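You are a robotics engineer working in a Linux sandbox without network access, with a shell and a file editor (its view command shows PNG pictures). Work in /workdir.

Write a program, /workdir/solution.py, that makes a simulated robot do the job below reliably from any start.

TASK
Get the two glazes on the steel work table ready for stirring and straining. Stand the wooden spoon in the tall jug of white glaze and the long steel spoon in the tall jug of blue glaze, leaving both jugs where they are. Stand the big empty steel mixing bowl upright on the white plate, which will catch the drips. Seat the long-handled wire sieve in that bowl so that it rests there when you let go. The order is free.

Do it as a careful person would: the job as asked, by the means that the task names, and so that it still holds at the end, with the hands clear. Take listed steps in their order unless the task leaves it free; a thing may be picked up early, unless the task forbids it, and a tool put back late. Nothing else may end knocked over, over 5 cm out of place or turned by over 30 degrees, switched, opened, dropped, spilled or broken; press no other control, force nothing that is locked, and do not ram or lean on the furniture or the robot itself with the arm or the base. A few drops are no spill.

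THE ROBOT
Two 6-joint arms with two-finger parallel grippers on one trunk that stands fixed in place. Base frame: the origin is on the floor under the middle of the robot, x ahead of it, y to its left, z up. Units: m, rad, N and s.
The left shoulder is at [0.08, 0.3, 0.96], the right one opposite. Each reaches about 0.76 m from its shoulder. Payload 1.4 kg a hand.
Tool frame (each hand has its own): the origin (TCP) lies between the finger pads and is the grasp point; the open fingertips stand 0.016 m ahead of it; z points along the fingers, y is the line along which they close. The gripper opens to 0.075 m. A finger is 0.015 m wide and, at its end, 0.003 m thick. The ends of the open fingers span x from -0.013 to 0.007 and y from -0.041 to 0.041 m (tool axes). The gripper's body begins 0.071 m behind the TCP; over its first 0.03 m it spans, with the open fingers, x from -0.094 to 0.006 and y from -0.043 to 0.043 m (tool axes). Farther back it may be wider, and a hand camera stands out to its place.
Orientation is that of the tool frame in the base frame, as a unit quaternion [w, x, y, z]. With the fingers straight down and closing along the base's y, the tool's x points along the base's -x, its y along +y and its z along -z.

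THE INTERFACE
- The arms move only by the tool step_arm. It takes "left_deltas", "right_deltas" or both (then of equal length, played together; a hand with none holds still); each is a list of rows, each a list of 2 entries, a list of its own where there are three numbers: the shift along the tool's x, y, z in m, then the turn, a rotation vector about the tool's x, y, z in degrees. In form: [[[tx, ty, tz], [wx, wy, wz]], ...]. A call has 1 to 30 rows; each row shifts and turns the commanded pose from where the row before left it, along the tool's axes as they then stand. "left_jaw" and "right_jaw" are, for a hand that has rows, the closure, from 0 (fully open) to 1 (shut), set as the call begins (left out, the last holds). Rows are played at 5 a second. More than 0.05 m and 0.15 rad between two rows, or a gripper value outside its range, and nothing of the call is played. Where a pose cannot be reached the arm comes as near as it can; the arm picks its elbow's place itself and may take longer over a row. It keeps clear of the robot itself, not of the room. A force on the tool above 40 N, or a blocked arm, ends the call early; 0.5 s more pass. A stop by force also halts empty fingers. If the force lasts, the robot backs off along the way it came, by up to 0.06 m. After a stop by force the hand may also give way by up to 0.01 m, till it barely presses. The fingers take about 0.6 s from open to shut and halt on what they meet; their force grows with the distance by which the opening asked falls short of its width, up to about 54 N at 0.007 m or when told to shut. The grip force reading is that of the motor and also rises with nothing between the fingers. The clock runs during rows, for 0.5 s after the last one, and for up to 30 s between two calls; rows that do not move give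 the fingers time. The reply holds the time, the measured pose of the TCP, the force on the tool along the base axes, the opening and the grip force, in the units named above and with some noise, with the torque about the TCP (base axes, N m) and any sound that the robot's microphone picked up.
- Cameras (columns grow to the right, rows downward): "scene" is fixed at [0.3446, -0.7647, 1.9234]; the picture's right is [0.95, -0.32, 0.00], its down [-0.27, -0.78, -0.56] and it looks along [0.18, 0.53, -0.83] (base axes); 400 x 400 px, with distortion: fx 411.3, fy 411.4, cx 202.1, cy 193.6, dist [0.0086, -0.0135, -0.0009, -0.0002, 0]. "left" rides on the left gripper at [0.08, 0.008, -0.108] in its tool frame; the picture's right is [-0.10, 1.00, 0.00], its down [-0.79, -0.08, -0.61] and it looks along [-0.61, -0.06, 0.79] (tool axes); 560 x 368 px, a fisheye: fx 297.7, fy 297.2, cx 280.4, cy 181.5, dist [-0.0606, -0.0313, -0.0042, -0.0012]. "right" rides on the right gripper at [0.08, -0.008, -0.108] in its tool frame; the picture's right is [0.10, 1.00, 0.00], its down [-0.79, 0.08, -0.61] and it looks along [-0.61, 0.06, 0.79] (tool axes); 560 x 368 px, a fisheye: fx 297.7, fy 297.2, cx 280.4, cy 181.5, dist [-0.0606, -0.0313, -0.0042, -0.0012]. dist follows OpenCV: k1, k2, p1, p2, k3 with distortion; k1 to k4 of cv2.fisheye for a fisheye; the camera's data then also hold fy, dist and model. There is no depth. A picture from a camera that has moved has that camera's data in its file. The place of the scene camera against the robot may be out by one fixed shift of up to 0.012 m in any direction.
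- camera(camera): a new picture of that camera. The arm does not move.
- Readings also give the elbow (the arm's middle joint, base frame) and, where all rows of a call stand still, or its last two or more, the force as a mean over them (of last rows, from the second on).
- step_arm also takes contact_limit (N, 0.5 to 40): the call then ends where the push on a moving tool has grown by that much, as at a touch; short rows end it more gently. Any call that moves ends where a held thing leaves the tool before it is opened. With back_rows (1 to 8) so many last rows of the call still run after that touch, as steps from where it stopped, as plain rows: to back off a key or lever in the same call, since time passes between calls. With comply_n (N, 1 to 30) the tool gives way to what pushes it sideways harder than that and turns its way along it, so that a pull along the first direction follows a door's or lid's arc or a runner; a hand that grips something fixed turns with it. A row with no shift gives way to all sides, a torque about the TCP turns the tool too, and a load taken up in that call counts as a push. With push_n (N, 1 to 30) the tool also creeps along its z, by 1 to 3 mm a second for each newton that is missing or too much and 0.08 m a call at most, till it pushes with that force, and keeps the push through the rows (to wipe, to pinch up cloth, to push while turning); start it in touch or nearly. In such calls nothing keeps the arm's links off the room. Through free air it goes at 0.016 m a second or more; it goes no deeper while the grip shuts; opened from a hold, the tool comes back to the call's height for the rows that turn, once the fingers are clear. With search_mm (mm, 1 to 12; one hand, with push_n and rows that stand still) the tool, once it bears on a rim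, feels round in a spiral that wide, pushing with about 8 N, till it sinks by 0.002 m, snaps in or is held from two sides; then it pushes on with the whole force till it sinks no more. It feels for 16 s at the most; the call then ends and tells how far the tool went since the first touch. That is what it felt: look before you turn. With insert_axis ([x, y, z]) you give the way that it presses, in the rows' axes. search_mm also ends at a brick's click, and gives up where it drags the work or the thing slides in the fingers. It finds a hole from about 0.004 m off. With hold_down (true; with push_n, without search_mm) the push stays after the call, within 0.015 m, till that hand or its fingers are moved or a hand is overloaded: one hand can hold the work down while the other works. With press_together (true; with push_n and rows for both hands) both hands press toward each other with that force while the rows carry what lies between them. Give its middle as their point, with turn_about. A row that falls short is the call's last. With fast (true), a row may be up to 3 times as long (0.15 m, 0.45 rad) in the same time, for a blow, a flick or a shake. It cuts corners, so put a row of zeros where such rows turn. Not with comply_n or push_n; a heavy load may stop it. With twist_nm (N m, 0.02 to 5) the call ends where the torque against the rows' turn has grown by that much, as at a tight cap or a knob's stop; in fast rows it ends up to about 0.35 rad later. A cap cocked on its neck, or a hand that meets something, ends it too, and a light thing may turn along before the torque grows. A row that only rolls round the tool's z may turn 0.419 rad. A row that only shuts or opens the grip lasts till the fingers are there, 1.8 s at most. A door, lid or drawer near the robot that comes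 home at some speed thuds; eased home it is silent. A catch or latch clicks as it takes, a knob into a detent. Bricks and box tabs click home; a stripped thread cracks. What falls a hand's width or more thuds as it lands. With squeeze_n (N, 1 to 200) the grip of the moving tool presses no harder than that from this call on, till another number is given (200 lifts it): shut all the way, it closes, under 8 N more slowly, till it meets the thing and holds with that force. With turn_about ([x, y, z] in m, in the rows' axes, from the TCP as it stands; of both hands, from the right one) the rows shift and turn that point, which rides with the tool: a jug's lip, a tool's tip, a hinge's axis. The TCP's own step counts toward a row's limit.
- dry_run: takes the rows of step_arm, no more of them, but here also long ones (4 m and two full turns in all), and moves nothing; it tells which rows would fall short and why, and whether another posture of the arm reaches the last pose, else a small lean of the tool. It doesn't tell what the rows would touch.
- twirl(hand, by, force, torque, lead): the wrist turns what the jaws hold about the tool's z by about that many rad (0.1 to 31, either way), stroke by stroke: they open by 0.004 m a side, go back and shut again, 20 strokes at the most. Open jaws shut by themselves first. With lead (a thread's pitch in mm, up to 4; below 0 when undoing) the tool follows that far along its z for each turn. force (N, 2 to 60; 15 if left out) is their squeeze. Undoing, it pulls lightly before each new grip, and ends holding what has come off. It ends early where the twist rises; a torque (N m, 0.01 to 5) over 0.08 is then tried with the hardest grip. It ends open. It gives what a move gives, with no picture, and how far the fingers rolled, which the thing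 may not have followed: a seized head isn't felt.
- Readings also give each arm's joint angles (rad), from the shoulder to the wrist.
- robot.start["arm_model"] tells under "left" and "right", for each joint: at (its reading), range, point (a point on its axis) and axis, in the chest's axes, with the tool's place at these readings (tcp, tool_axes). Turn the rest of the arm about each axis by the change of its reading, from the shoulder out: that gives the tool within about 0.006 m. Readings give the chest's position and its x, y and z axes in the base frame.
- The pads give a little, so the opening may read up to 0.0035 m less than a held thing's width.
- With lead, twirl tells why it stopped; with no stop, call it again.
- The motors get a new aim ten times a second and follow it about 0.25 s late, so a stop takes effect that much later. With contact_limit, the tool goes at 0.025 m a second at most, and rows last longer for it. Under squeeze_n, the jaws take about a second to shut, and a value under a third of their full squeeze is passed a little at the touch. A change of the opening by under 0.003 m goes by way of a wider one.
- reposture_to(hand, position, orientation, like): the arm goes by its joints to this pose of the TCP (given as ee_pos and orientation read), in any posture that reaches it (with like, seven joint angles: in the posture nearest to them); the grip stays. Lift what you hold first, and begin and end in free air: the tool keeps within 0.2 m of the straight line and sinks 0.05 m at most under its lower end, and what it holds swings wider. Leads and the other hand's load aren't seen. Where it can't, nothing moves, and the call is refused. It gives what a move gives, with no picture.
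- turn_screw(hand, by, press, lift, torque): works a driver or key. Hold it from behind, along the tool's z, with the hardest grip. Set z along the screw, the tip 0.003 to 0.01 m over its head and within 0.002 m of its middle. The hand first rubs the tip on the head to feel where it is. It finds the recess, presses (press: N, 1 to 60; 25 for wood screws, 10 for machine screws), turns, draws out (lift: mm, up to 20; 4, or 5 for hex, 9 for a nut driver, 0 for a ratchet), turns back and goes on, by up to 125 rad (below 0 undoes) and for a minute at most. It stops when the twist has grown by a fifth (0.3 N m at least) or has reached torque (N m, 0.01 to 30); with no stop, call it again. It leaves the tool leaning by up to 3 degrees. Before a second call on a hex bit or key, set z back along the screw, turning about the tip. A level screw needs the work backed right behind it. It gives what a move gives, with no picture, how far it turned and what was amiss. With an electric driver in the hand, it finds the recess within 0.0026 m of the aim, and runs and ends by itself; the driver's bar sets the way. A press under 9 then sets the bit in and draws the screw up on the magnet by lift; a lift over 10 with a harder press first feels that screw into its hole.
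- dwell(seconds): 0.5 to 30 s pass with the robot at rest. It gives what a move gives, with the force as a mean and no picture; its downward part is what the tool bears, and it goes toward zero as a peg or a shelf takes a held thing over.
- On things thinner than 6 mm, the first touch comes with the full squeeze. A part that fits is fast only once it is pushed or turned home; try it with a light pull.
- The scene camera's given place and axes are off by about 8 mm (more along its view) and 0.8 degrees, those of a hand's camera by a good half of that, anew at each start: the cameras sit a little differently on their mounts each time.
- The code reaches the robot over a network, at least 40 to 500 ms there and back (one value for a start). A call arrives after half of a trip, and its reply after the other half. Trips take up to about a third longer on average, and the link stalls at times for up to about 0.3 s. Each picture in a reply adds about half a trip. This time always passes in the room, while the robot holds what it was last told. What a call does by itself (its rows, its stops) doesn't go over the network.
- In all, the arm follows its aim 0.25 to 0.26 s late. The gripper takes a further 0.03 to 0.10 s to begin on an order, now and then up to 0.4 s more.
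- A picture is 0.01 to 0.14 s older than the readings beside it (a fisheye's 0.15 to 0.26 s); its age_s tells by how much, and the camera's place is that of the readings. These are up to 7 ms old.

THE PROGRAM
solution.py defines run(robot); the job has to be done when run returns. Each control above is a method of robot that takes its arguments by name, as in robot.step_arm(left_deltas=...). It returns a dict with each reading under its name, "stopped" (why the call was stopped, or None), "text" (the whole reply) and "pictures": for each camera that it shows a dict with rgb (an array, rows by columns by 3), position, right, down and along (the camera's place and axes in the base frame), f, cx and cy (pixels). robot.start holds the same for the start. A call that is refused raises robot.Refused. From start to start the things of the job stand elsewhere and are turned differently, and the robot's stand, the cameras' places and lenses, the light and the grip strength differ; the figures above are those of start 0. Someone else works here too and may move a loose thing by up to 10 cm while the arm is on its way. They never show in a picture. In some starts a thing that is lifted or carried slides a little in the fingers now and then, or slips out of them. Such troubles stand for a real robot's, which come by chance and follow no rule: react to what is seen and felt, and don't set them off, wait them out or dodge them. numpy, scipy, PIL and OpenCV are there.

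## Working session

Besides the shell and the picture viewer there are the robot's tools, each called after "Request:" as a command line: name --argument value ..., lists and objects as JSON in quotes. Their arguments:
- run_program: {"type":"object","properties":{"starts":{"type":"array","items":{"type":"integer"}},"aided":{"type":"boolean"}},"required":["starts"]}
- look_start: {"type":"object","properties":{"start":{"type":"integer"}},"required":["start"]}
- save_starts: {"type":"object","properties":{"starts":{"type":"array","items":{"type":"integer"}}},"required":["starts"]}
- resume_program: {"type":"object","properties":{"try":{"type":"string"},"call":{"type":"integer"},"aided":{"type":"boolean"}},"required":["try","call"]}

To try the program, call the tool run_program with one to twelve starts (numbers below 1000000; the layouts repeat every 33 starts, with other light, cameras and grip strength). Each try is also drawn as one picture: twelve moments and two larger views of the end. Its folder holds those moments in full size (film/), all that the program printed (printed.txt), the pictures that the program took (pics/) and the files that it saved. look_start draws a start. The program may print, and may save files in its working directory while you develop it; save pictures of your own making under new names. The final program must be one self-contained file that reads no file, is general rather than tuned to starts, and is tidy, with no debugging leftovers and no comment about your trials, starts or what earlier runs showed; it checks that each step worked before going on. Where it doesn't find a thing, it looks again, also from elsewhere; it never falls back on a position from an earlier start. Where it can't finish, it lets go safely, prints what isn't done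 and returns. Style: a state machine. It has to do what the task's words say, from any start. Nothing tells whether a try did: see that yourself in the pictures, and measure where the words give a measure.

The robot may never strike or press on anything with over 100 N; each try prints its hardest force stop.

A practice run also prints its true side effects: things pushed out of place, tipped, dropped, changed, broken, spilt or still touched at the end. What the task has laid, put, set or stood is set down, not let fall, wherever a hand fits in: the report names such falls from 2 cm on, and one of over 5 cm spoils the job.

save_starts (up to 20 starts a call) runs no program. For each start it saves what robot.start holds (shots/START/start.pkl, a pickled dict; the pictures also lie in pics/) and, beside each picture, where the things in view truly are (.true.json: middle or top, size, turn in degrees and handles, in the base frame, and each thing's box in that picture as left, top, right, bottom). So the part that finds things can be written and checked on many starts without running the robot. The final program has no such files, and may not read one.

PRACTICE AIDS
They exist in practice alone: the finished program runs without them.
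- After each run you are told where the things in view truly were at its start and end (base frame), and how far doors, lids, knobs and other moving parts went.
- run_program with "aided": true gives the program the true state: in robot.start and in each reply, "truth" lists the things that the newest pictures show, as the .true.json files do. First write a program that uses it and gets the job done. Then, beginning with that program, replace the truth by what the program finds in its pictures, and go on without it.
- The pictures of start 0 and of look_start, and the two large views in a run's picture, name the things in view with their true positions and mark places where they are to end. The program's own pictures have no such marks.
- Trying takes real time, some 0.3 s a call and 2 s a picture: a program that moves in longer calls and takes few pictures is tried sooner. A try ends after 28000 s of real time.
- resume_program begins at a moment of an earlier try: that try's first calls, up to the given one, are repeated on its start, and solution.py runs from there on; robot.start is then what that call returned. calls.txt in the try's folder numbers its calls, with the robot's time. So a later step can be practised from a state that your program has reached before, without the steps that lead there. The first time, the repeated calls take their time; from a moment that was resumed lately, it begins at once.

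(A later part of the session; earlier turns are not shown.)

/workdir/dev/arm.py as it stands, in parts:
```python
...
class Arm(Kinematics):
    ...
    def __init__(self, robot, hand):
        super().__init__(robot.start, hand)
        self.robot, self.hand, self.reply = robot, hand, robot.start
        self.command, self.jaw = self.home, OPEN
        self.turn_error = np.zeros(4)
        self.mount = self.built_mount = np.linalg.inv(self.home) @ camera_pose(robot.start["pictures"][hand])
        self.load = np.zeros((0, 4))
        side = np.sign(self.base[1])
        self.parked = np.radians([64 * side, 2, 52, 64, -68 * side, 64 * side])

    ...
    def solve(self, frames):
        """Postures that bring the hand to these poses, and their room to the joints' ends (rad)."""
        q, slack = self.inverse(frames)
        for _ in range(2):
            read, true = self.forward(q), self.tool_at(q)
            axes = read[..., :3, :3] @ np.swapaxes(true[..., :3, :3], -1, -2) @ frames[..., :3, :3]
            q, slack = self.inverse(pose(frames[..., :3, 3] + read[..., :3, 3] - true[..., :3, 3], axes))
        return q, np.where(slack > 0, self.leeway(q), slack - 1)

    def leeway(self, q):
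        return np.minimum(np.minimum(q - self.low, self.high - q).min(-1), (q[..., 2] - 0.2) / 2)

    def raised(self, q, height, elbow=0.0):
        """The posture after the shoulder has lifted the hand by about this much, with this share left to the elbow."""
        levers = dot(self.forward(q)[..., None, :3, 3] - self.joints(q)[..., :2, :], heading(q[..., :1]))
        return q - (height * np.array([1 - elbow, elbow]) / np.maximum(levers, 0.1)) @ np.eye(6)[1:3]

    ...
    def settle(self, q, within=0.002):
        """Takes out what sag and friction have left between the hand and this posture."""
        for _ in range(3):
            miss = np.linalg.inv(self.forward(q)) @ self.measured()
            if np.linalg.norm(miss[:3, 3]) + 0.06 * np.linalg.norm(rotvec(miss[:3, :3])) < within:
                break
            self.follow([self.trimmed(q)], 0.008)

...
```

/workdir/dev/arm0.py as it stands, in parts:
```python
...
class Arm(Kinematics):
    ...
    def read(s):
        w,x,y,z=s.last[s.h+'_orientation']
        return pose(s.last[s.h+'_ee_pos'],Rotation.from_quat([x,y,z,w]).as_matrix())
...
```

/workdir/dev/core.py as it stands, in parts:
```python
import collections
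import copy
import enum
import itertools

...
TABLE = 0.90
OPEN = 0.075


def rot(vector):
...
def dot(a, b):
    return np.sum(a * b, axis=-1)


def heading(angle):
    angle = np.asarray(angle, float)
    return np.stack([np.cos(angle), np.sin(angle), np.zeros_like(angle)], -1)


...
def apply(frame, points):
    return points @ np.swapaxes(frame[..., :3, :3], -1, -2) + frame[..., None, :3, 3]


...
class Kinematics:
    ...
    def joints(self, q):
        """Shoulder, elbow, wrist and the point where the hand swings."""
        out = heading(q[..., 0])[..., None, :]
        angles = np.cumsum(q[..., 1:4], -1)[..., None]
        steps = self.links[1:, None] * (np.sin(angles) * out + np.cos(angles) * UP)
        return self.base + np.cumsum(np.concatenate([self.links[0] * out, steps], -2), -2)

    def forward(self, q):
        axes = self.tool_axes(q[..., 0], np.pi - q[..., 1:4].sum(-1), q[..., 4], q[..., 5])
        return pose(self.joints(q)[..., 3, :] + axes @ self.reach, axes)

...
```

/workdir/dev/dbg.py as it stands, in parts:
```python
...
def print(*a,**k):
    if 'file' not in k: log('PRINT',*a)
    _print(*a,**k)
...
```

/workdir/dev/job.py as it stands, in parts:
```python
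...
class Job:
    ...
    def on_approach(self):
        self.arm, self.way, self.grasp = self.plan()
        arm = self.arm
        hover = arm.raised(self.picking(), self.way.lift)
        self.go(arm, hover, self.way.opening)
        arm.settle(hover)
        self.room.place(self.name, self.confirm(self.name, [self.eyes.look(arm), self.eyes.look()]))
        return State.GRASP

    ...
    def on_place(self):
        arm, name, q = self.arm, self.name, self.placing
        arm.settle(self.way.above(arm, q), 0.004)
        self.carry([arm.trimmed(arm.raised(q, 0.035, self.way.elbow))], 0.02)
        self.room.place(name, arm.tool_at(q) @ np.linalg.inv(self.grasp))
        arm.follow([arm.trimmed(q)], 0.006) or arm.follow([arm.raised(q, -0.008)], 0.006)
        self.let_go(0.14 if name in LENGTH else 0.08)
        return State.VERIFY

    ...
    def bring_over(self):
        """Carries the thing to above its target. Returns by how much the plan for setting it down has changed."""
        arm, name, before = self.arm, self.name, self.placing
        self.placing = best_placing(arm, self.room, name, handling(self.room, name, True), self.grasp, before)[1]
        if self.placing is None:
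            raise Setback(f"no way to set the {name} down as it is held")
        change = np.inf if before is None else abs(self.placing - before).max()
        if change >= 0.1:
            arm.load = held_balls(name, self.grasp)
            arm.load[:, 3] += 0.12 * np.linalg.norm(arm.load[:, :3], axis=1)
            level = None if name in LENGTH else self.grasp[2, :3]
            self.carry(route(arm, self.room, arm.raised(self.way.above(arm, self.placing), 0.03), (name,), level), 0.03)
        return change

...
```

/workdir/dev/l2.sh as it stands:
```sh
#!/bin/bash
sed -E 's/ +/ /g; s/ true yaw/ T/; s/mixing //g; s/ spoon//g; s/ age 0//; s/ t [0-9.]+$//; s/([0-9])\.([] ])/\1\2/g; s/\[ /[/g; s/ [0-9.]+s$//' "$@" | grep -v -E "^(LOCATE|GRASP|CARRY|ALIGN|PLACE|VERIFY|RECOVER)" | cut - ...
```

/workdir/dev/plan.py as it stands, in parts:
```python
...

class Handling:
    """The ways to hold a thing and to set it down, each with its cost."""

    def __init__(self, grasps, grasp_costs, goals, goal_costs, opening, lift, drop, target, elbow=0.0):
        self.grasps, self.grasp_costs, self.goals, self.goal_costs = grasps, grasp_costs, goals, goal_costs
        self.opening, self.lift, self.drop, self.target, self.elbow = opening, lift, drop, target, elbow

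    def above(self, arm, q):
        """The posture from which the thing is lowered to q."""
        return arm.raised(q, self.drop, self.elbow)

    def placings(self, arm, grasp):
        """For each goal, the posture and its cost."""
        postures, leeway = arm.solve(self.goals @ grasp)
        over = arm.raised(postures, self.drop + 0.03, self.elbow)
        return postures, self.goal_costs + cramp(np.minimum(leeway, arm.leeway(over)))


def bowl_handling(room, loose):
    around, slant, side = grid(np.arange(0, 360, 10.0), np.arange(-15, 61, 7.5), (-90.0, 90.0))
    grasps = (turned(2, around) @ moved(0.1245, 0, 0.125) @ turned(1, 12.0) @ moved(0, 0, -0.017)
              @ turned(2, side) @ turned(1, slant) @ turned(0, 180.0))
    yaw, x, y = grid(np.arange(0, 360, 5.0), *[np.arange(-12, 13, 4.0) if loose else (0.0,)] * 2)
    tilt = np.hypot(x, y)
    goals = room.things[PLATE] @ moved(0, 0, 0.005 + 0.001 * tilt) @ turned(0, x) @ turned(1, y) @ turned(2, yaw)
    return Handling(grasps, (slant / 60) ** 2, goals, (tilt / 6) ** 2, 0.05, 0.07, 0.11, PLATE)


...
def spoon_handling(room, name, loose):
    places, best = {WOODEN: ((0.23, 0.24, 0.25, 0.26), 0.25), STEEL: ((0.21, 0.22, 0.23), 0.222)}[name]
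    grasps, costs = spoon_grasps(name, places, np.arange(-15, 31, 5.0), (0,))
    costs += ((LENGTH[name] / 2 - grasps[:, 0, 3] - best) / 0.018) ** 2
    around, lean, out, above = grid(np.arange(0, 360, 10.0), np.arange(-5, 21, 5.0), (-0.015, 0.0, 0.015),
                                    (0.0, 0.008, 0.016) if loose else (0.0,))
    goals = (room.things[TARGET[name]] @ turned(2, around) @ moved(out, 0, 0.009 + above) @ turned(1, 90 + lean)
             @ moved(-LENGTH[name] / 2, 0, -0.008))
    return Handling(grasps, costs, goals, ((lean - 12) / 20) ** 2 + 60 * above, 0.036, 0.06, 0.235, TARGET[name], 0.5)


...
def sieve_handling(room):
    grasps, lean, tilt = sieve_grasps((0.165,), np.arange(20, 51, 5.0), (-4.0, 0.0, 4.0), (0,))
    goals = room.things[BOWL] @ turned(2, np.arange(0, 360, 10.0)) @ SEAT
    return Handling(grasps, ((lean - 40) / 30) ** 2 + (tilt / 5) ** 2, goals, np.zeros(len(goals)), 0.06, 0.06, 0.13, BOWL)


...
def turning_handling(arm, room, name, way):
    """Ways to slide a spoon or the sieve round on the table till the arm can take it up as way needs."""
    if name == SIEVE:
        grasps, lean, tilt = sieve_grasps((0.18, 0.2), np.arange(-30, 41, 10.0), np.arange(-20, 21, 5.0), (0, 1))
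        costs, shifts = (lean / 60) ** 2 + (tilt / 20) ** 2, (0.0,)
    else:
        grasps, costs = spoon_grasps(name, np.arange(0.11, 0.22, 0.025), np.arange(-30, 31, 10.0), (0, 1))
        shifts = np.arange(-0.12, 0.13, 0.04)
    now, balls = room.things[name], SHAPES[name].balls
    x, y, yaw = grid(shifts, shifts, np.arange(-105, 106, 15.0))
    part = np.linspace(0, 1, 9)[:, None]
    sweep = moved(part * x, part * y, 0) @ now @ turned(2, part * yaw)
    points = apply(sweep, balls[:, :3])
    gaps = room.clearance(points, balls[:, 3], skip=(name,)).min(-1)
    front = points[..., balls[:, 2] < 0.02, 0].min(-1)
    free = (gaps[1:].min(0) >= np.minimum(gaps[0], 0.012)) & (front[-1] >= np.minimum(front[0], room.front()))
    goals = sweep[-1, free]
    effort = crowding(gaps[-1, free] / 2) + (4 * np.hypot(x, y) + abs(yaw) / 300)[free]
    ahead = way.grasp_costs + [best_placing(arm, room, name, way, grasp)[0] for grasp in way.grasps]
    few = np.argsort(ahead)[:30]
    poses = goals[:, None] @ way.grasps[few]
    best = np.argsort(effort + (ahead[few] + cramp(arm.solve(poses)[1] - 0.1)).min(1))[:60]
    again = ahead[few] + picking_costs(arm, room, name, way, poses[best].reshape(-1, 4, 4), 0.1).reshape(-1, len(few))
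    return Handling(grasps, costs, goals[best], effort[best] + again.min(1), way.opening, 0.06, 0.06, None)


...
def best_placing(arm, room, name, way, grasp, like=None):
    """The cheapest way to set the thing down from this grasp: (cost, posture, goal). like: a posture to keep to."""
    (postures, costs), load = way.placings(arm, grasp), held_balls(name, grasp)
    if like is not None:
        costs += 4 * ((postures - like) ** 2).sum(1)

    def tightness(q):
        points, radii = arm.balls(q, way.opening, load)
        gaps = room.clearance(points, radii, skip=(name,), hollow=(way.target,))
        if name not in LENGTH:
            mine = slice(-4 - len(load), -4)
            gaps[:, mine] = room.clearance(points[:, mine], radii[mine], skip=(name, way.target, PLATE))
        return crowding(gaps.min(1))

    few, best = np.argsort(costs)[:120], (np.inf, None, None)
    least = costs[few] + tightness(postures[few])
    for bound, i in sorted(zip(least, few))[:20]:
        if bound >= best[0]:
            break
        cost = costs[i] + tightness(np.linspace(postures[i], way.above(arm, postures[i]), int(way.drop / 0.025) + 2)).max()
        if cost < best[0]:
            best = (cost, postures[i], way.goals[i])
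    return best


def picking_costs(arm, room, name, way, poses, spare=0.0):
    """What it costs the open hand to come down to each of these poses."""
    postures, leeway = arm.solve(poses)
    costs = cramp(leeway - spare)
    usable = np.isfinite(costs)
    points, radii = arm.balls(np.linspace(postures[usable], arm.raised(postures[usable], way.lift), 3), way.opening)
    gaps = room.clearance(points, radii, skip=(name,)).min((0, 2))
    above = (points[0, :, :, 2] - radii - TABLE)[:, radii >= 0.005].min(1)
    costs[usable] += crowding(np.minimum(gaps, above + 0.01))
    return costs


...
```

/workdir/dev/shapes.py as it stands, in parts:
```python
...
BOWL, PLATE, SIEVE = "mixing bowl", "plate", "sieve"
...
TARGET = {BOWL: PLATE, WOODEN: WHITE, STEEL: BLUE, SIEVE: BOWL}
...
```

```bash
cd /workdir/dev; ./l2.sh ../runs/014_start65/log.txt; echo; ./l2.sh ../runs/014_start37/log.txt
```

```text
SURVEY None call 0
 calibrated right [1.1 -2.6 -1.6 0.8]
 calibrated left [1.5 -0.5 -1.7 2.8]
 search bowl True 0.80 at [0.648 -0.333 0.9 ] yaw -0 tilt 0 ERR [-6 -1 1] T 2 tilt 0
 search blue jug True 0.49 at [0.457 0.091 0.9 ] yaw 15 tilt 0 ERR [-3 4 0] T 16 tilt 0
 search plate True 0.97 at [0.454 0.311 0.9 ] yaw -1 tilt 0 ERR [-11 1 0] T 90 tilt 0 age 43
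 search sieve True 0.65 at [0.533 0.635 0.9 ] yaw 180 tilt 0 ERR [-8 -5 1] h [-8 -5 0] T -180 tilt 0
 search white jug True 0.46 at [0.434 -0.069 0.9 ] yaw -77 tilt 0 ERR [-2 -0 -0] T -75 tilt 0
 search wooden True 0.81 at [0.401 -0.28 0.9 ] yaw 90 tilt 0 ERR [-9 0 0] h [-9 0 0] T 90 tilt 0
 search steel True 0.91 at [0.643 -0.203 0.9 ] yaw 3 tilt 0 ERR [-6 -1 -1] h [-5 -1 0] T 2 tilt 0
 aligned scene [0 -1 4] [-0.2 0.3 -0.8]
 aligned right [0 -0 0] [1.8 -2.1 -0.1]
 aligned left [0 0 0] [-0 -0.3 -0.1]
 bottles [0.423 -0.603] [0.422 -0.498] [0.435 -0.55 ]
APPROACH bowl call 48
 plan right direct [-0.06 0.105 0.108] [0.8 0.34 -0.49] [5 16 87 14 16 -23]
 recheck bowl [92 122 92 122 89 123] 0.75 at [0.65 -0.333 0.9 ] yaw -0 tilt 0 ERR [-4 -1 1] T 2 tilt 0
 !!MOVED bowl [0.654, -0.332, 0.962] 2.0 0 -> [0.65, -0.334, 0.966] 2.0 5 calls 57 58
 grip 0.0 -> 0.015 call 58
 over change inf [60 49 35 37 28 -31]
 held bowl 0.54 shift [1 7 1] turn [2 -1 -4] open 0.015 at [0.435 0.291 1.019] yaw 68 tilt 8 ERR [-8 3 3] T 70 tilt 10
 recheck plate [104 86 105 86 104 87] 1.22 at [0.458 0.308 0.9 ] yaw -1 tilt 0 ERR [-7 -2 0] T 90 tilt 0
 over change 0.07 [60 50 31 40 28 -31]
 grip 0.05 -> 0.0496 call 68
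 search bowl True 0.80 at [0.458 0.312 0.905] yaw 1 tilt 0 ERR [-10 1 1] T 70 tilt 0
APPROACH wooden call 82
 plan right direct [-0.101 0 0.018] [-0.17 -0 -0.98] [-16 16 86 73 -8 74]
 recheck wooden [84 110 83 110 70 102] 0.76 at [0.406 -0.28 0.9 ] yaw 92 tilt 0 ERR [-4 0 0] h [-2 0 0] T 90 tilt 0
 !!MOVED wooden [0.41, -0.28, 0.908] 90.0 0 -> [0.404, -0.28, 0.908] 92.0 3 calls 90 91
 grip 0.0 -> 0.0112 call 91
 over change inf [50 -15 133 -56 -34 -16]
 held wooden 0.29 shift [2 1 -2] turn [1 -2 0] open 0.0112 at [0.343 -0.162 1.346] yaw 41 tilt 131 ERR [-4 -1 2] h [-2 -1 3] T 39 tilt 135
 recheck white jug [38 96 38 96 22 64] 0.40 at [0.435 -0.073 0.9 ] yaw -77 tilt 0 ERR [-1 -4 -0] T -75 tilt 0
 over change 0.11 [49 -17 132 -50 -33 -14]
 held wooden 0.29 shift [0 -0 -2] turn [1 -1 0] open 0.0112 at [0.341 -0.16 1.336] yaw 42 tilt 130 ERR [-3 -2 3] h [-2 -2 2] T 40 tilt 132
 recheck white jug [39 96 39 96 22 64] 0.40 at [0.435 -0.073 0.9 ] yaw -77 tilt 0 ERR [-1 -4 -0] T -75 tilt 0
 over change 0.04 [48 -18 132 -48 -32 -14]
 grip 0.036 -> 0.0364 call 106
 standing wooden 0.86 at [0.397 -0.088 1.045] yaw 11 tilt 93 ERR [-2 -0 -2] h [-1 -1 -2] T 12 tilt 108
APPROACH steel call 119
 plan right TURN [-0.076 0 0.019] [0.34 0 -0.94] [10 47 39 72 -1 7]
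 recheck steel [115 151 114 145 119 158] 0.76 at [0.639 -0.203 0.9 ] yaw 2 tilt 0 ERR [-10 -1 -1] h [-9 0 0] T 2 tilt 0
 grip 0.0 -> 0.016 call 130
TURN steel call 130
 grip 0.036 -> 0.036 call 133
 search steel True 0.99 at [0.56 -0.272 0.9 ] yaw 62 tilt 0 ERR [-5 1 -1] h [-5 2 0] T 63 tilt 0
APPROACH steel call 146
 plan right direct [-0.096 0 0.019] [0.09 -0 -1 ] [-15 36 59 81 6 104]
 !!MOVED steel [0.565, -0.273, 0.911] 63.0 0 -> [0.58, -0.295, 0.911] 56.0 14 calls 147 148
 !!MOVED steel [0.58, -0.295, 0.911] 56.0 14 -> [0.586, -0.301, 0.911] 52.0 7 calls 148 149
 !!MOVED steel [0.586, -0.301, 0.911] 52.0 7 -> [0.591, -0.306, 0.911] 52.0 15 calls 149 150
 recheck steel [54 137 67 141 61 138] 0.39 at [0.564 -0.28 0.9 ] yaw 62 tilt 0 ERR [-27 26 -1] h [-21 23 -1] T 52 tilt 15
 !!MOVED steel [0.591, -0.306, 0.911] 52.0 15 -> [0.611, -0.333, 0.911] 42.0 14 calls 150 151
 grip 0.0 -> 0.0 call 156
PRINT GRASP: the fingers have not shut on the steel
 grip 0.036 -> 0.0357 call 157
 search steel True 0.97 at [0.61 -0.332 0.9 ] yaw 41 tilt 0 ERR [-1 1 -1] h [-1 2 -1] T 42 tilt 14
APPROACH steel call 171
 plan right TURN [-0.051 0 0.02 ] [0.34 -0.05 -0.94] [-8 48 37 77 14 -48]
 recheck steel [112 147 114 150 110 141] 0.77 at [0.61 -0.33 0.9 ] yaw 41 tilt 0 ERR [-1 3 -1] h [-1 4 -1] T 42 tilt 14
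 !!MOVED steel [0.611, -0.333, 0.911] 42.0 14 -> [0.606, -0.325, 0.911] 38.0 12 calls 181 182
 grip 0.0 -> 0.0133 call 182
TURN steel call 182
 grip 0.036 -> 0.036 call 184
 search steel True 0.93 at [0.563 -0.258 0.9 ] yaw 68 tilt 0 ERR [-6 -0 -1] h [-6 0 -1] T 67 tilt 14
APPROACH steel call 197
 plan right direct [-0.096 0 0.019] [0.09 -0 -1 ] [-13 40 52 84 6 99]
 recheck steel [109 137 111 137 96 139] 0.79 at [0.564 -0.259 0.9 ] yaw 69 tilt 0 ERR [-5 -1 -1] h [-4 -1 -1] T 67 tilt 14
 !!MOVED steel [0.569, -0.258, 0.911] 67.0 14 -> [0.563, -0.255, 0.911] 67.0 11 calls 205 206
 grip 0.0 -> 0.0163 call 206
 over change inf [51 2 107 -27 -16 -2]
 held steel 0.64 shift [1 0 1] turn [-0 -0 -0] open 0.0163 at [0.412 0.038 1.319] yaw 47 tilt 128 ERR [-7 -5 10] h [-5 -4 10] T 46 tilt 133
 recheck blue jug [46 110 46 108 43 107] 0.42 at [0.452 0.089 0.9 ] yaw 15 tilt 0 ERR [-8 2 0] T 16 tilt 0
 over change 0.02 [51 1 107 -26 -16 -2]
 grip 0.036 -> 0.036 call 218
 standing steel 0.64 at [0.414 0.051 1.037] yaw 36 tilt 80 ERR [-9 -8 7] h [-5 -3 8] T 43 tilt 111
APPROACH sieve call 232
 plan left direct [0.165 0 0.062] [-0.72 -0 -0.69] [57 21 76 54 -36 45]
 recheck sieve [52 117 52 122 53 118] 0.44 at [0.535 0.638 0.9 ] yaw 179 tilt 0 ERR [-6 -1 1] h [-6 -0 0] T -180 tilt 0
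 !!MOVED sieve [0.48, 0.64, 0.946] -180.0 0 -> [0.48, 0.64, 0.946] 180.0 0 calls 240 241
 grip 0.0 -> 0.0255 call 241
 over change inf [19 -13 88 87 -13 35]
 held sieve 0.28 shift [-12 1 15] turn [0 14 1] open 0.0255 at [0.355 0.328 1.106] yaw 172 tilt 28 ERR [18 1 5] h [17 3 -4] T 174 tilt 25
 recheck bowl [80 154 80 150 80 154] 0.52 at [0.455 0.311 0.905] yaw 1 tilt 0 ERR [-13 -0 1] T 70 tilt 0
PRINT ALIGN: no free way for the arm
 !!MOVED sieve [0.276, 0.314, 1.145] 174.0 25 -> [0.213, 0.402, 1.081] -169.0 46 calls 246 247
 !!MOVED sieve [0.213, 0.402, 1.081] -169.0 46 -> [0.204, 0.422, 0.859] 179.0 15 calls 247 248
 grip 0.06 -> 0.0595 call 248
 !!MOVED sieve [0.204, 0.422, 0.859] 179.0 15 -> [0.204, 0.416, 0.855] 177.0 2 calls 248 249
 search sieve False 0.22 at [0.672 0.709 0.9 ] yaw -113 tilt 0 ERR [445 237 92] h [510 132 94] T 177 tilt 2
 search sieve True 0.34 at [0.771 0.414 0.9 ] yaw 54 tilt 0 ERR [607 47 92] h [778 129 94] T 177 tilt 2
APPROACH sieve call 285
PRINT APPROACH: no way to take hold of the sieve
 grip 0.06 -> 0.0598 call 286
 search sieve False 0.31 at [0.763 0.411 0.9 ] yaw 50 tilt 0 ERR [603 42 93] h [780 120 94] T 177 tilt 1
 search sieve True 0.34 at [0.76 0.077 0.9 ] yaw 48 tilt 0 ERR [605 -294 93] h [786 -220 95] T 177 tilt 1
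APPROACH sieve call 323
PRINT APPROACH: no way to take hold of the sieve
 grip 0.06 -> 0.0605 call 324
 search sieve True 0.34 at [0.753 0.079 0.9 ] yaw 51 tilt 0 ERR [598 -290 93] h [774 -213 95] T 177 tilt 1
APPROACH sieve call 337
PRINT APPROACH: no way to take hold of the sieve
 grip 0.06 -> 0.0598 call 338
 !!MOVED sieve [0.193, 0.416, 0.854] 177.0 1 -> [0.255, 0.458, 0.029] -11.0 174 calls 345 346
 STOP 346 None [('heard', 'thud')]
 search sieve True 0.34 at [0.753 0.078 0.9 ] yaw 51 tilt 0 ERR [536 -333 918] h [501 -230 959] T -11 tilt 174
APPROACH sieve call 351
PRINT APPROACH: no way to take hold of the sieve
 grip 0.06 -> 0.0605 call 352
 search sieve True 0.33 at [0.752 0.079 0.9 ] yaw 50 tilt 0 ERR [536 -332 918] h [501 -229 959] T -11 tilt 174
APPROACH sieve call 365
PRINT APPROACH: no way to take hold of the sieve
 grip 0.06 -> 0.0598 call 366
 search sieve True 0.33 at [0.752 0.079 0.9 ] yaw 50 tilt 0 ERR [536 -332 918] h [501 -230 959] T -11 tilt 174
APPROACH sieve call 379
PRINT APPROACH: no way to take hold of the sieve
 grip 0.06 -> 0.0598 call 380
 search sieve True 0.33 at [0.753 0.079 0.9 ] yaw 50 tilt 0 ERR [537 -332 918] h [502 -229 959] T -11 tilt 174
APPROACH sieve call 393
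PRINT APPROACH: no way to take hold of the sieve
 grip 0.06 -> 0.0598 call 394
REVIEW sieve call 395
 search bowl True 0.79 at [0.459 0.313 0.905] yaw -1 tilt 0 ERR [-9 2 1] T 70 tilt 0
 standing wooden 0.91 at [0.397 -0.074 1.053] yaw 9 tilt 98 ERR [-4 12 5] h [-3 12 4] T 12 tilt 108
 standing steel 0.67 at [0.431 0.073 1.038] yaw 45 tilt 108 ERR [-7 1 3] h [-4 2 3] T 43 tilt 111
FINISH sieve call 411
PRINT Not done: the sieve is not seen in the bowl.
END 413 775.5 {'bowl': 1, 'wooden': 1, 'steel': 4, 'sieve': 8} cpu 73

SURVEY None call 0
 calibrated right [0.5 -1.4 -0.7 -1.5]
 calibrated left [-0.2 -1.4 1.3 0.5]
 search bowl True 0.77 at [0.641 -0.447 0.9 ] yaw 0 tilt 0 ERR [-9 3 1] T 90 tilt 0
 search blue jug True 0.51 at [0.506 -0.066 0.9 ] yaw 15 tilt 0 ERR [-4 -3 0] T 16 tilt 0
 search plate True 0.87 at [0.504 0.162 0.9 ] yaw 0 tilt 0 ERR [-11 2 0] T 90 tilt 0 age 5
 search sieve True 0.65 at [0.502 0.432 0.9 ] yaw 86 tilt 0 ERR [-8 -1 1] h [-10 -1 0] T 85 tilt 0
 search white jug True 0.34 at [0.48 -0.222 0.9 ] yaw -75 tilt 0 ERR [-7 -3 -0] T -75 tilt 0
 search wooden True 0.76 at [0.45 -0.428 0.9 ] yaw 90 tilt 0 ERR [-10 2 0] h [-9 2 0] T 90 tilt 0
 search steel True 0.90 at [0.512 -0.448 0.9 ] yaw 89 tilt 0 ERR [-8 2 -1] h [-8 2 0] T 90 tilt 0
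 aligned scene [0 -0 5] [0.3 0.9 -0.8]
 aligned right [-0 -1 0] [0.9 -0 -0.2]
 aligned left [-0 -0 -0] [-0.6 -3.1 0.1]
 bottles [0.487 -0.697] [0.475 -0.749] [0.474 -0.645]
APPROACH bowl call 48
 plan right direct [-0.105 0.06 0.108] [0.3 0.12 -0.94] [-20 31 50 82 13 102]
 recheck bowl [103 128 103 128 103 128] 0.81 at [0.647 -0.451 0.9 ] yaw -0 tilt 0 ERR [-3 -1 1] T 90 tilt 0
 !!MOVED bowl [0.65, -0.45, 0.962] 90.0 0 -> [0.643, -0.46, 0.965] 83.0 3 calls 56 57
 grip 0.0 -> 0.0153 call 57
 over change inf [43 43 30 89 11 109]
 held bowl 0.39 shift [-7 1 4] turn [22 9 7] open 0.0061 at [0.458 0.139 1.018] yaw 57 tilt 14 ERR [-16 13 2] T 136 tilt 3
 recheck plate [115 105 115 106 113 105] 1.09 at [0.508 0.163 0.9 ] yaw 0 tilt 0 ERR [-7 3 0] T 90 tilt 0
 over change 0.34 [44 30 49 70 2 96]
 held bowl 0.34 shift [3 -2 -5] turn [-1 11 -2] open 0.0057 at [0.454 0.161 1.041] yaw 73 tilt 8 ERR [-27 20 14] T 146 tilt 11
 recheck plate [125 115 125 115 125 117] 1.08 at [0.507 0.163 0.9 ] yaw 0 tilt 0 ERR [-8 3 0] T 90 tilt 0
 over change 0.15 [46 28 54 67 -6 101]
 held bowl 0.32 shift [2 2 -9] turn [1 3 0] open 0.0057 at [0.465 0.143 1.042] yaw 68 tilt 8 ERR [-31 25 17] T 140 tilt 14
 recheck plate [126 116 126 116 126 118] 1.08 at [0.507 0.163 0.9 ] yaw 0 tilt 0 ERR [-8 3 0] T 90 tilt 0
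 over change 0.20 [48 24 65 56 -13 101]
 grip 0.05 -> 0.0502 call 75
 search bowl True 0.62 at [0.54 0.146 0.905] yaw 0 tilt 0 ERR [-10 7 -5] T 132 tilt 7
APPROACH bowl call 89
 plan left direct [-0.114 0.041 0.108] [0.2 -0.07 -0.98] [-9 13 70 83 -3 -80]
 recheck bowl [69 126 69 126 54 125] 0.55 at [0.541 0.145 0.905] yaw -0 tilt 0 ERR [-9 6 -5] T 132 tilt 7
 grip 0.0 -> 0.0084 call 99
 over change inf [-7 5 80 82 -4 -79]
 held bowl 0.42 shift [0 5 6] turn [-9 4 -0] open 0.0067 at [0.449 0.171 1.032] yaw -0 tilt 10 ERR [-0 -2 4] T 132 tilt 9
 recheck plate [111 81 112 81 110 80] 1.38 at [0.507 0.162 0.9 ] yaw 0 tilt 0 ERR [-8 2 0] T 90 tilt 0
 over change 0.17 [-6 -1 87 72 -4 -73]
 held bowl 0.43 shift [1 3 -4] turn [-2 1 2] open 0.0067 at [0.453 0.169 1.05 ] yaw -6 tilt 16 ERR [-7 -3 2] T 127 tilt 18
 recheck plate [123 87 123 87 122 87] 1.41 at [0.507 0.162 0.9 ] yaw 0 tilt 0 ERR [-8 2 0] T 90 tilt 0
 over change 0.06 [-6 -2 89 69 -4 -75]
 grip 0.05 -> 0.0502 call 111
 search bowl True 0.84 at [0.513 0.168 0.905] yaw 0 tilt 0 ERR [-7 2 1] T 130 tilt 0
APPROACH wooden call 124
 plan right direct [-0.101 0 0.018] [-0.17 -0 -0.98] [-32 41 47 84 -8 59]
 !!MOVED wooden [0.46, -0.43, 0.908] 90.0 0 -> [0.445, -0.457, 0.908] 90.0 0 calls 124 125
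 recheck wooden [32 52 35 57 36 59] 0.62 at [0.444 -0.428 0.9 ] yaw 90 tilt 0 ERR [-1 29 0] h [-0 29 0] T 90 tilt 0
 grip 0.0 -> 0.0111 call 133
 over change inf [26 -22 136 -50 -29 -11]
 held wooden 0.30 shift [-41 -1 5] turn [-1 -0 -0] open 0.0109 at [0.321 -0.288 1.366] yaw 20 tilt 134 ERR [-4 -4 5] h [-3 -3 6] T 20 tilt 137
 recheck white jug [26 64 25 52 25 62] 0.40 at [0.476 -0.22 0.9 ] yaw -75 tilt 0 ERR [-10 -1 -0] T -75 tilt 0
 over change 0.12 [28 -19 141 -57 -31 -11]
 held wooden 0.31 shift [-2 -0 -1] turn [-1 -0 0] open 0.0109 at [0.33 -0.281 1.348] yaw 21 tilt 134 ERR [-7 -5 4] h [-5 -3 6] T 21 tilt 136
 recheck white jug [26 64 25 52 25 62] 0.40 at [0.476 -0.22 0.9 ] yaw -75 tilt 0 ERR [-10 -1 -0] T -75 tilt 0
 over change 0.02 [28 -18 140 -57 -32 -11]
 grip 0.036 -> 0.0361 call 147
 standing wooden 0.79 at [0.433 -0.229 1.055] yaw 10 tilt 87 ERR [-8 -4 5] h [-7 -5 5] T 10 tilt 104
APPROACH steel call 160
 plan right TURN [-0.026 0 0.019] [0 -0.05 -1 ] [-17 43 45 87 2 -104]
 recheck steel [54 114 44 67 45 68] 0.47 at [0.517 -0.446 0.9 ] yaw 91 tilt 0 ERR [-3 4 -1] h [-3 4 0] T 90 tilt 0
 !!MOVED steel [0.52, -0.45, 0.911] 90.0 0 -> [0.514, -0.45, 0.911] 89.0 5 calls 167 168
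 grip 0.0 -> 0.0109 call 168
TURN steel call 168
 grip 0.036 -> 0.0363 call 170
 search steel True 0.79 at [0.502 -0.415 0.9 ] yaw 59 tilt 0 ERR [-8 4 -1] h [-8 5 0] T 59 tilt 3
APPROACH steel call 183
 plan right direct [-0.096 0 0.018] [0 -0 -1] [-33 37 57 85 1 91]
 recheck steel [61 108 67 108 55 107] 0.57 at [0.505 -0.415 0.9 ] yaw 59 tilt 0 ERR [-5 4 -1] h [-5 4 0] T 59 tilt 3
 !!MOVED steel [0.51, -0.419, 0.911] 59.0 3 -> [0.503, -0.414, 0.911] 57.0 0 calls 193 194
 grip 0.0 -> 0.0164 call 194
 over change inf [29 -10 121 -34 -4 1]
 held steel 0.33 shift [-1 -1 1] turn [1 -1 -2] open 0.0164 at [0.436 -0.112 1.321] yaw 26 tilt 133 ERR [-8 -9 -6] h [-4 -6 -2] T 26 tilt 141
 recheck blue jug [29 76 19 26 17 39] 0.38 at [0.508 -0.068 0.9 ] yaw 15 tilt 0 ERR [-2 -6 0] T 16 tilt 0
 over change 0.04 [29 -10 121 -32 -3 3]
 grip 0.036 -> 0.0363 call 206
 standing steel 0.53 at [0.486 -0.068 1.029] yaw 46 tilt 118 ERR [-2 0 -6] h [1 -6 -7] T 26 tilt 115
APPROACH sieve call 219
 plan left TURN [0.18 0 0.061] [0.24 -0.33 -0.91] [39 52 24 79 -4 -51]
 recheck sieve [57 99 51 95 49 101] 0.58 at [0.503 0.432 0.9 ] yaw 84 tilt 0 ERR [-4 -1 1] h [-2 -1 0] T 85 tilt 0
 grip 0.034 -> 0.0336 call 227
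TURN sieve call 227
 grip 0.06 -> 0.0596 call 230
 search sieve True 0.66 at [0.534 0.456 0.9 ] yaw 159 tilt 0 ERR [-9 0 1] h [-9 -2 0] T 158 tilt 0
APPROACH sieve call 243
 plan left direct [0.165 0 0.062] [-0.72 -0 -0.69] [47 9 91 57 -43 59]
 recheck sieve [63 130 62 130 46 136] 0.48 at [0.535 0.456 0.9 ] yaw 157 tilt 0 ERR [-7 1 1] h [-6 2 0] T 158 tilt 0
 grip 0.0 -> 0.0256 call 252
 over change inf [-0 2 75 84 -16 37]
 held sieve 0.51 shift [-10 -3 1] turn [3 13 2] open 0.0254 at [0.422 0.2 1.094] yaw 145 tilt 22 ERR [-2 -10 3] h [2 -6 4] T 148 tilt 22
 recheck bowl [110 147 110 147 107 148] 0.75 at [0.516 0.165 0.905] yaw 0 tilt 0 ERR [-4 -1 1] T 130 tilt 0
 over change 0.27 [11 -1 82 76 -30 52]
 held sieve 0.53 shift [-1 -1 0] turn [-0 -0 1] open 0.0254 at [0.443 0.195 1.105] yaw 137 tilt 26 ERR [-4 -9 3] h [0 -5 4] T 140 tilt 26
 recheck bowl [115 146 115 146 112 146] 0.79 at [0.516 0.166 0.905] yaw -0 tilt 0 ERR [-4 0 1] T 130 tilt 0
 over change 0.01 [11 -1 81 76 -30 52]
 !!MOVED bowl [0.519, 0.169, 0.97] 132.0 3 -> [0.521, 0.166, 0.967] 131.0 0 calls 265 266
 grip 0.06 -> 0.0605 call 266
 search bowl True 0.79 at [0.514 0.169 0.905] yaw 0 tilt 0 ERR [-7 3 1] T 131 tilt 0
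 seated 0.72 at [0.489 0.209 0.93 ] yaw 136 tilt 24 ERR [-9 3 6] h [-10 3 5] T 135 tilt 25
REVIEW sieve call 279
 search bowl False 0.08 at [0.68 0.248 0.9 ] yaw 0 tilt 0 ERR [159 82 -4] T 131 tilt 0
 standing wooden 0.77 at [0.44 -0.226 1.056] yaw 5 tilt 99 ERR [-7 -4 5] h [-5 -4 5] T 10 tilt 104
 standing steel 0.64 at [0.49 -0.068 1.031] yaw 27 tilt 120 ERR [3 1 -4] h [1 -1 -6] T 26 tilt 115
 search bowl True 0.68 at [0.516 0.162 0.905] yaw -1 tilt 0 ERR [-5 -4 1] T 131 tilt 0
 seated 0.65 at [0.492 0.202 0.928] yaw 135 tilt 25 ERR [-6 -4 5] h [-5 -5 4] T 135 tilt 25
FINISH sieve call 295
END 297 567.2 {'bowl': 2, 'wooden': 1, 'steel': 2, 'sieve': 2} cpu 57
```

View /workdir/start0/pics/000_scene.png

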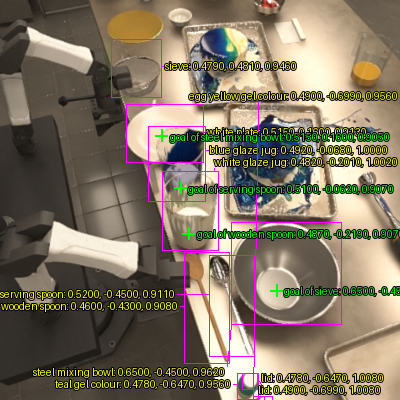

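```bash
cd /workdir/dev; mkdir -p bak14; cp core.py shapes.py vis.py outl.py eyes.py arm.py plan.py job.py dbg.py bak14/
python - <<'E'
import re
def sub(f,a,b):
    s=open(f).read(); assert s.count(a)==1,(f,a,s.count(a)); open(f,'w').write(s.replace(a,b))
# singularity
sub('arm.py','''        return np.minimum(np.minimum(q - self.low, self.high - q).min(-1), (q[..., 2] - 0.2) / 2)
''','''        """How far a posture is from the joints' ends, from the stretched arm and from the shoulder's axis."""
        radius = dot(self.joints(q)[..., 3, :] - self.base, heading(q[..., 0]))
        return np.min([np.minimum(q - self.low, self.high - q).min(-1), (q[..., 2] - 0.2) / 2, 3 * (radius - 0.04)], 0)
''')
sub('arm.py','''"""Postures that bring the hand to these poses, and their room to the joints' ends (rad)."""''','''"""Postures that bring the hand to these poses, and their leeway."""''')
sub('arm.py','''    def raised(self, q, height, elbow=0.0):
        """The posture after the shoulder has lifted the hand by about this much, with this share left to the elbow."""
        levers = dot(self.forward(q)[..., None, :3, 3] - self.joints(q)[..., :2, :], heading(q[..., :1]))
''','''    def raised(self, q, height, elbow=0.0, point=(0.0, 0.0, 0.0)):
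        """The posture after the shoulder, and for this share the elbow, have lifted a point of the tool by about so much."""
        levers = dot(apply(self.forward(q), np.array([point])) - self.joints(q)[..., :2, :], heading(q[..., :1]))
''')
sub('arm.py','np.radians([64 * side, 2, 52, 64, -68 * side, 64 * side])','np.radians([57 * side, -4, 42, 85, -71 * side, 70 * side])')
sub('plan.py','''    def __init__(self, grasps, grasp_costs, goals, goal_costs, opening, lift, drop, target, elbow=0.0):
        self.grasps, self.grasp_costs, self.goals, self.goal_costs = grasps, grasp_costs, goals, goal_costs
        self.opening, self.lift, self.drop, self.target, self.elbow = opening, lift, drop, target, elbow

    def above(self, arm, q):
        """The posture from which the thing is lowered to q."""
        return arm.raised(q, self.drop, self.elbow)
''','''    grasps: np.ndarray
    grasp_costs: np.ndarray
    goals: np.ndarray
    goal_costs: np.ndarray
    opening: float
    drop: float
    target: str = None
    elbow: float = 0.0
    point: tuple = (0.0, 0.0, 0.0)

    def raised(self, arm, q, height):
        """The posture on the way down to q that has the thing this much higher."""
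        return arm.raised(q, height, self.elbow, self.point)
''')
sub('plan.py','class Handling:','@dataclasses.dataclass\nclass Handling:')
sub('core.py','import copy\n','import copy\nimport dataclasses\n')
sub('core.py','OPEN = 0.075\n','OPEN = 0.075\nHOVER = 0.06\n')
sub('plan.py','over = arm.raised(postures, self.drop + 0.03, self.elbow)','over = self.raised(arm, postures, self.drop + 0.03)')
sub('plan.py','0.05, 0.07, 0.11, PLATE)','0.05, 0.11, PLATE)')
sub('plan.py','0.036, 0.06, 0.235, TARGET[name], 0.5)','0.036, 0.235, TARGET[name], 0.5)')
sub('plan.py','''    return Handling(grasps, ((lean - 40) / 30) ** 2 + (tilt / 5) ** 2, goals, np.zeros(len(goals)), 0.06, 0.06, 0.13, BOWL)''',
'''    return Handling(grasps, ((lean - 40) / 30) ** 2 + (tilt / 5) ** 2, goals, np.zeros(len(goals)), 0.06, 0.14, BOWL,
                    point=np.linalg.inv(grasps)[:, :3, 3].mean(0))''')
sub('plan.py','way.opening, 0.06, 0.06, None)','way.opening, HOVER)')
sub('plan.py','way.above(arm, postures[i])','way.raised(arm, postures[i], way.drop)')
sub('plan.py','way.lift), 3)','HOVER), 3)')
s=open('job.py').read().replace('self.way.lift','HOVER'); open('job.py','w').write(s)
sub('job.py','arm.settle(self.way.above(arm, q), 0.004)','arm.settle(self.way.raised(arm, q, self.way.drop), 0.004)')
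sub('job.py','arm.raised(q, 0.035, self.way.elbow)','self.way.raised(arm, q, 0.035)')
sub('job.py','arm.raised(self.way.above(arm, self.placing), 0.03)','self.way.raised(arm, self.placing, self.way.drop + 0.03)')
E
grep -n "dataclass" -A3 plan.py; python - <<'E'
import sys; print(sys.version)
E
export OMP_NUM_THREADS=1; ls ../shots | tr '\n' ' '; time python p1.py 0 2 5 27 32 13
```

```text
8:@dataclasses.dataclass
9-class Handling:
10-    """The ways to hold a thing and to set it down, each with its cost."""
11-
3.13.15 (main, Aug  5 2026, 12:25:43) [GCC 15.3.0]
0 1 10 11 12 13 14 15 16 17 18 19 2 20 21 22 23 24 25 26 27 28 29 3 30 31 32 33 34 35 36 37 38 39 4 5 6 7 8 9 0 mixing bowl  0.58 0.01 [ 0.65 -0.45] 90.0 [ 60. 105. 108.] [ 0.54 -0.48 -0.69] -0.7 [-20.  33.  47.  78.  42. -76.] [ 47.  37.  43.  62.  28. -48.] [0.52 0.16] 130.0 0.1s
0 wooden spoon  0.15 0.01 [ 0.46 -0.43] 90.0 [-100.    0.   19.] [-0.26 -0.   -0.97] 1.0 [-30.  43.  44.  85. -13.  59.] [ 26. -16. 137. -60. -28. -14.] [ 0.47 -0.22] -5.0 0.9s
  direct 6.411999306452456
0 steel spoon TURN 1.76 1.52 [ 0.52 -0.45] 90.0 [-1.  0. 20.] [ 0.   -0.1  -0.99] -1.0 [ -14.   42.   48.   84.    1. -104.] [ -8.  47.  39.  89.  -2. -68.] [ 0.52 -0.41] 60.0 1.4s
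0 steel spoon  0.40 0.17 [ 0.52 -0.41] 60.0 [-86.   0.  20.] [ 0.26 -0.   -0.97] 1.0 [-35.  44.  47.  90.  15.  85.] [29. -5. 98.  7. -3.  0.] [ 0.51 -0.06] 26.0 0.3s
  direct inf
0 sieve TURN 0.86 0.32 [0.48 0.42] 95.0 [200.   0.  59.] [ 0.41 -0.16 -0.9 ] -0.9 [ 37.  44.  36.  79.  15. -57.] [  37.   14.   79.   82.   26. -104.] [0.48 0.42] 140.0 0.2s
0 sieve  0.00 0.00 [0.48 0.42] 140.0 [165.   0.  62.] [-0.72 -0.   -0.69] 0.7 [ 51.  21.  74.  86. -46.  91.] [ -3.   4.  72.  85. -14.  35.] [0.48 0.19] 140.0 0.0s
2 mixing bowl  0.78 0.02 [ 0.65 -0.4 ] 90.0 [ 41. 114. 108.] [ 0.7  -0.39 -0.6 ] -0.6 [-20.  36.  46.  86.  52. -89.] [ 51.  43.  38.  51.  27. -37.] [0.52 0.21] 115.0 0.1s
2 wooden spoon  0.10 0.01 [ 0.46 -0.38] 90.0 [-100.    0.   18.] [-0.17 -0.   -0.98] 1.0 [-26.  39.  51.  86.  -9.  64.] [ 29. -20. 133. -46. -22.  -9.] [ 0.47 -0.17] 5.0 1.0s
  direct 3.7557085776298207
2 steel spoon TURN 0.83 0.75 [ 0.52 -0.4 ] 90.0 [-26.   0.  19.] [ 0.   -0.05 -1.  ] -1.0 [ -10.   44.   45.   89.    1. -100.] [ -5.  45.  42.  90.  -1. -65.] [ 0.52 -0.36] 60.0 1.7s
2 steel spoon  0.29 0.10 [ 0.52 -0.36] 60.0 [-96.   0.  18.] [ 0. -0. -1.] 1.0 [-25.  37.  56.  87.  -0.  95.] [ 37.  -3. 114. -32. -11.  -2.] [ 0.5  -0.02] 26.0 0.4s
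2 sieve  0.00 0.00 [0.48 0.56] -172.0 [165.   0.  62.] [-0.72 -0.   -0.69] 0.7 [ 54.  -6. 108.  42. -31.  36.] [  2.  -1.  77.  84. -12.  30.] [0.48 0.23] 150.0 0.0s
5 mixing bowl  0.77 0.01 [ 0.7  -0.45] 90.0 [ 78.  93. 108.] [ 0.53 -0.61 -0.6 ] -0.6 [-16.  38.  44.  61.  43. -58.] [ 45.  42.  38.  52.  28. -38.] [0.56 0.16] 130.0 0.1s
5 wooden spoon  0.60 0.01 [ 0.51 -0.43] 90.0 [-100.    0.   21.] [-0.26 -0.1  -0.96] 1.0 [-28.  51.  31.  86. -10.  62.] [ 18.  -8. 130. -58. -15.  -8.] [ 0.52 -0.22] -5.0 0.5s
  direct inf
5 steel spoon TURN 5.56 2.97 [ 0.57 -0.45] 90.0 [-1.  0. 24.] [ 0.34 -0.24 -0.91] -0.9 [ -20.   56.   22.   95.   24. -111.] [-10.  55.  24.  77.   8. -56.] [ 0.61 -0.41] 45.0 1.2s
5 steel spoon  0.49 0.17 [ 0.61 -0.41] 45.0 [-86.   0.  20.] [ 0.26 -0.   -0.97] 1.0 [-28.  53.  32.  91.  14. 107.] [25.  4. 89.  7.  1. -0.] [ 0.56 -0.06] 26.0 0.1s
5 sieve  0.00 0.00 [0.63 0.5 ] 178.0 [165.   0.  62.] [-0.72 -0.   -0.69] 0.7 [ 34.  15.  86.  39. -25.  27.] [-7. 10. 65. 83. -9. 21.] [0.53 0.18] 150.0 0.0s
27 mixing bowl  0.64 0.09 [ 0.66 -0.53] -3.0 [-114.  -41.  108.] [ 0.36 -0.52 -0.78] -0.2 [-26.  42.  32.  71. -19.  45.] [ 51.  29.  50.  86. -37.  85.] [0.47 0.11] 35.0 0.1s
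27 wooden spoon  0.70 0.56 [ 0.41 -0.48] 90.0 [-100.    0.   19.] [-0.26 -0.   -0.97] 1.0 [-39.  38.  52.  80. -12.  50.] [-22. -18. 134. -61.  52.  28.] [ 0.43 -0.27] 35.0 1.4s
  direct inf
27 steel spoon NONE [ 0.67 -0.4 ] -3.0
27 sieve  0.00 0.00 [0.54 0.44] -180.0 [165.   0.  62.] [-0.72 -0.   -0.69] 0.7 [ 32. -11. 113.  36. -22.  23.] [ -8.  -1.  77.  87. -15.  40.] [0.44 0.14] 130.0 0.0s
32 mixing bowl  2.24 1.23 [ 0.65 -0.33] 2.0 [-60. 105. 108.] [ 0.8   0.34 -0.49] -0.3 [  4.  18.  83.  20.  19. -25.] [ 60.  56.  19.  47.  24. -28.] [0.47 0.31] 65.0 0.2s
32 wooden spoon  0.10 0.01 [ 0.41 -0.28] 90.0 [-100.    0.   18.] [-0.17 -0.   -0.98] 1.0 [-15.  20.  80.  77. -10.  75.] [ 47. -18. 133. -48. -30. -12.] [ 0.42 -0.07] 15.0 1.3s
  direct inf
32 steel spoon TURN 1.60 1.04 [ 0.65 -0.2 ] 2.0 [-51.   0.  19.] [ 0.5   0.   -0.87] -0.9 [11. 47. 41. 63. -4.  8.] [ -8.  44.  45.  80.  28. -67.] [ 0.57 -0.28] 62.0 1.3s
32 steel spoon  0.33 0.17 [ 0.57 -0.28] 62.0 [-86.   0.  20.] [ 0.26 -0.   -0.97] 1.0 [-17.  41.  53.  83.  15. 101.] [ 48.   6.  87.   7. -12.   2.] [0.46 0.08] 36.0 0.2s
32 sieve  0.13 0.13 [0.54 0.64] -180.0 [165.   0.  62.] [-0.72 -0.   -0.69] 0.7 [ 56.  22.  74.  53. -37.  46.] [ 25.  -5.  81.  91. -19.  53.] [0.43 0.33] 150.0 0.0s
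13 mixing bowl  0.78 0.02 [ 0.65 -0.4 ] 90.0 [ 41. 114. 108.] [ 0.7  -0.39 -0.6 ] -0.6 [-20.  36.  45.  86.  52. -89.] [ 51.  43.  38.  51.  27. -37.] [0.52 0.21] 115.0 0.1s
13 wooden spoon  0.10 0.01 [ 0.46 -0.38] 90.0 [-100.    0.   18.] [-0.17 -0.   -0.98] 1.0 [-26.  39.  51.  86.  -9.  64.] [ 29. -20. 133. -46. -22.  -9.] [ 0.47 -0.17] 5.0 1.0s
  direct 3.755393434949652
13 steel spoon TURN 0.84 0.76 [ 0.52 -0.4 ] 90.0 [-26.   0.  19.] [ 0.   -0.05 -1.  ] -1.0 [ -10.   44.   44.   89.    1. -100.] [ -5.  46.  41.  90.  -1. -65.] [ 0.52 -0.36] 60.0 1.7s
13 steel spoon  0.29 0.10 [ 0.52 -0.36] 60.0 [-96.   0.  18.] [ 0. -0. -1.] 1.0 [-25.  37.  56.  87.  -0.  95.] [ 37.  -3. 114. -32. -11.  -2.] [ 0.5  -0.02] 26.0 0.4s
  direct inf
13 sieve TURN 0.38 0.10 [0.48 0.59] -91.0 [200.   0.  59.] [ 0.07  0.17 -0.98] 1.0 [ 20.  31.  57.  84.  -7. -69.] [ 29.  22.  71.  86. -11. -30.] [0.48 0.59] -121.0 0.2s
13 sieve  0.00 0.00 [0.48 0.59] -121.0 [165.   0.  62.] [-0.72 -0.   -0.69] 0.7 [ 13.  -2. 104.  41.  31. -35.] [  2.  -1.  77.  84. -12.  30.] [0.48 0.23] 150.0 0.0s
real	0m17.815s
user	0m17.225s
sys	0m0.560s
```

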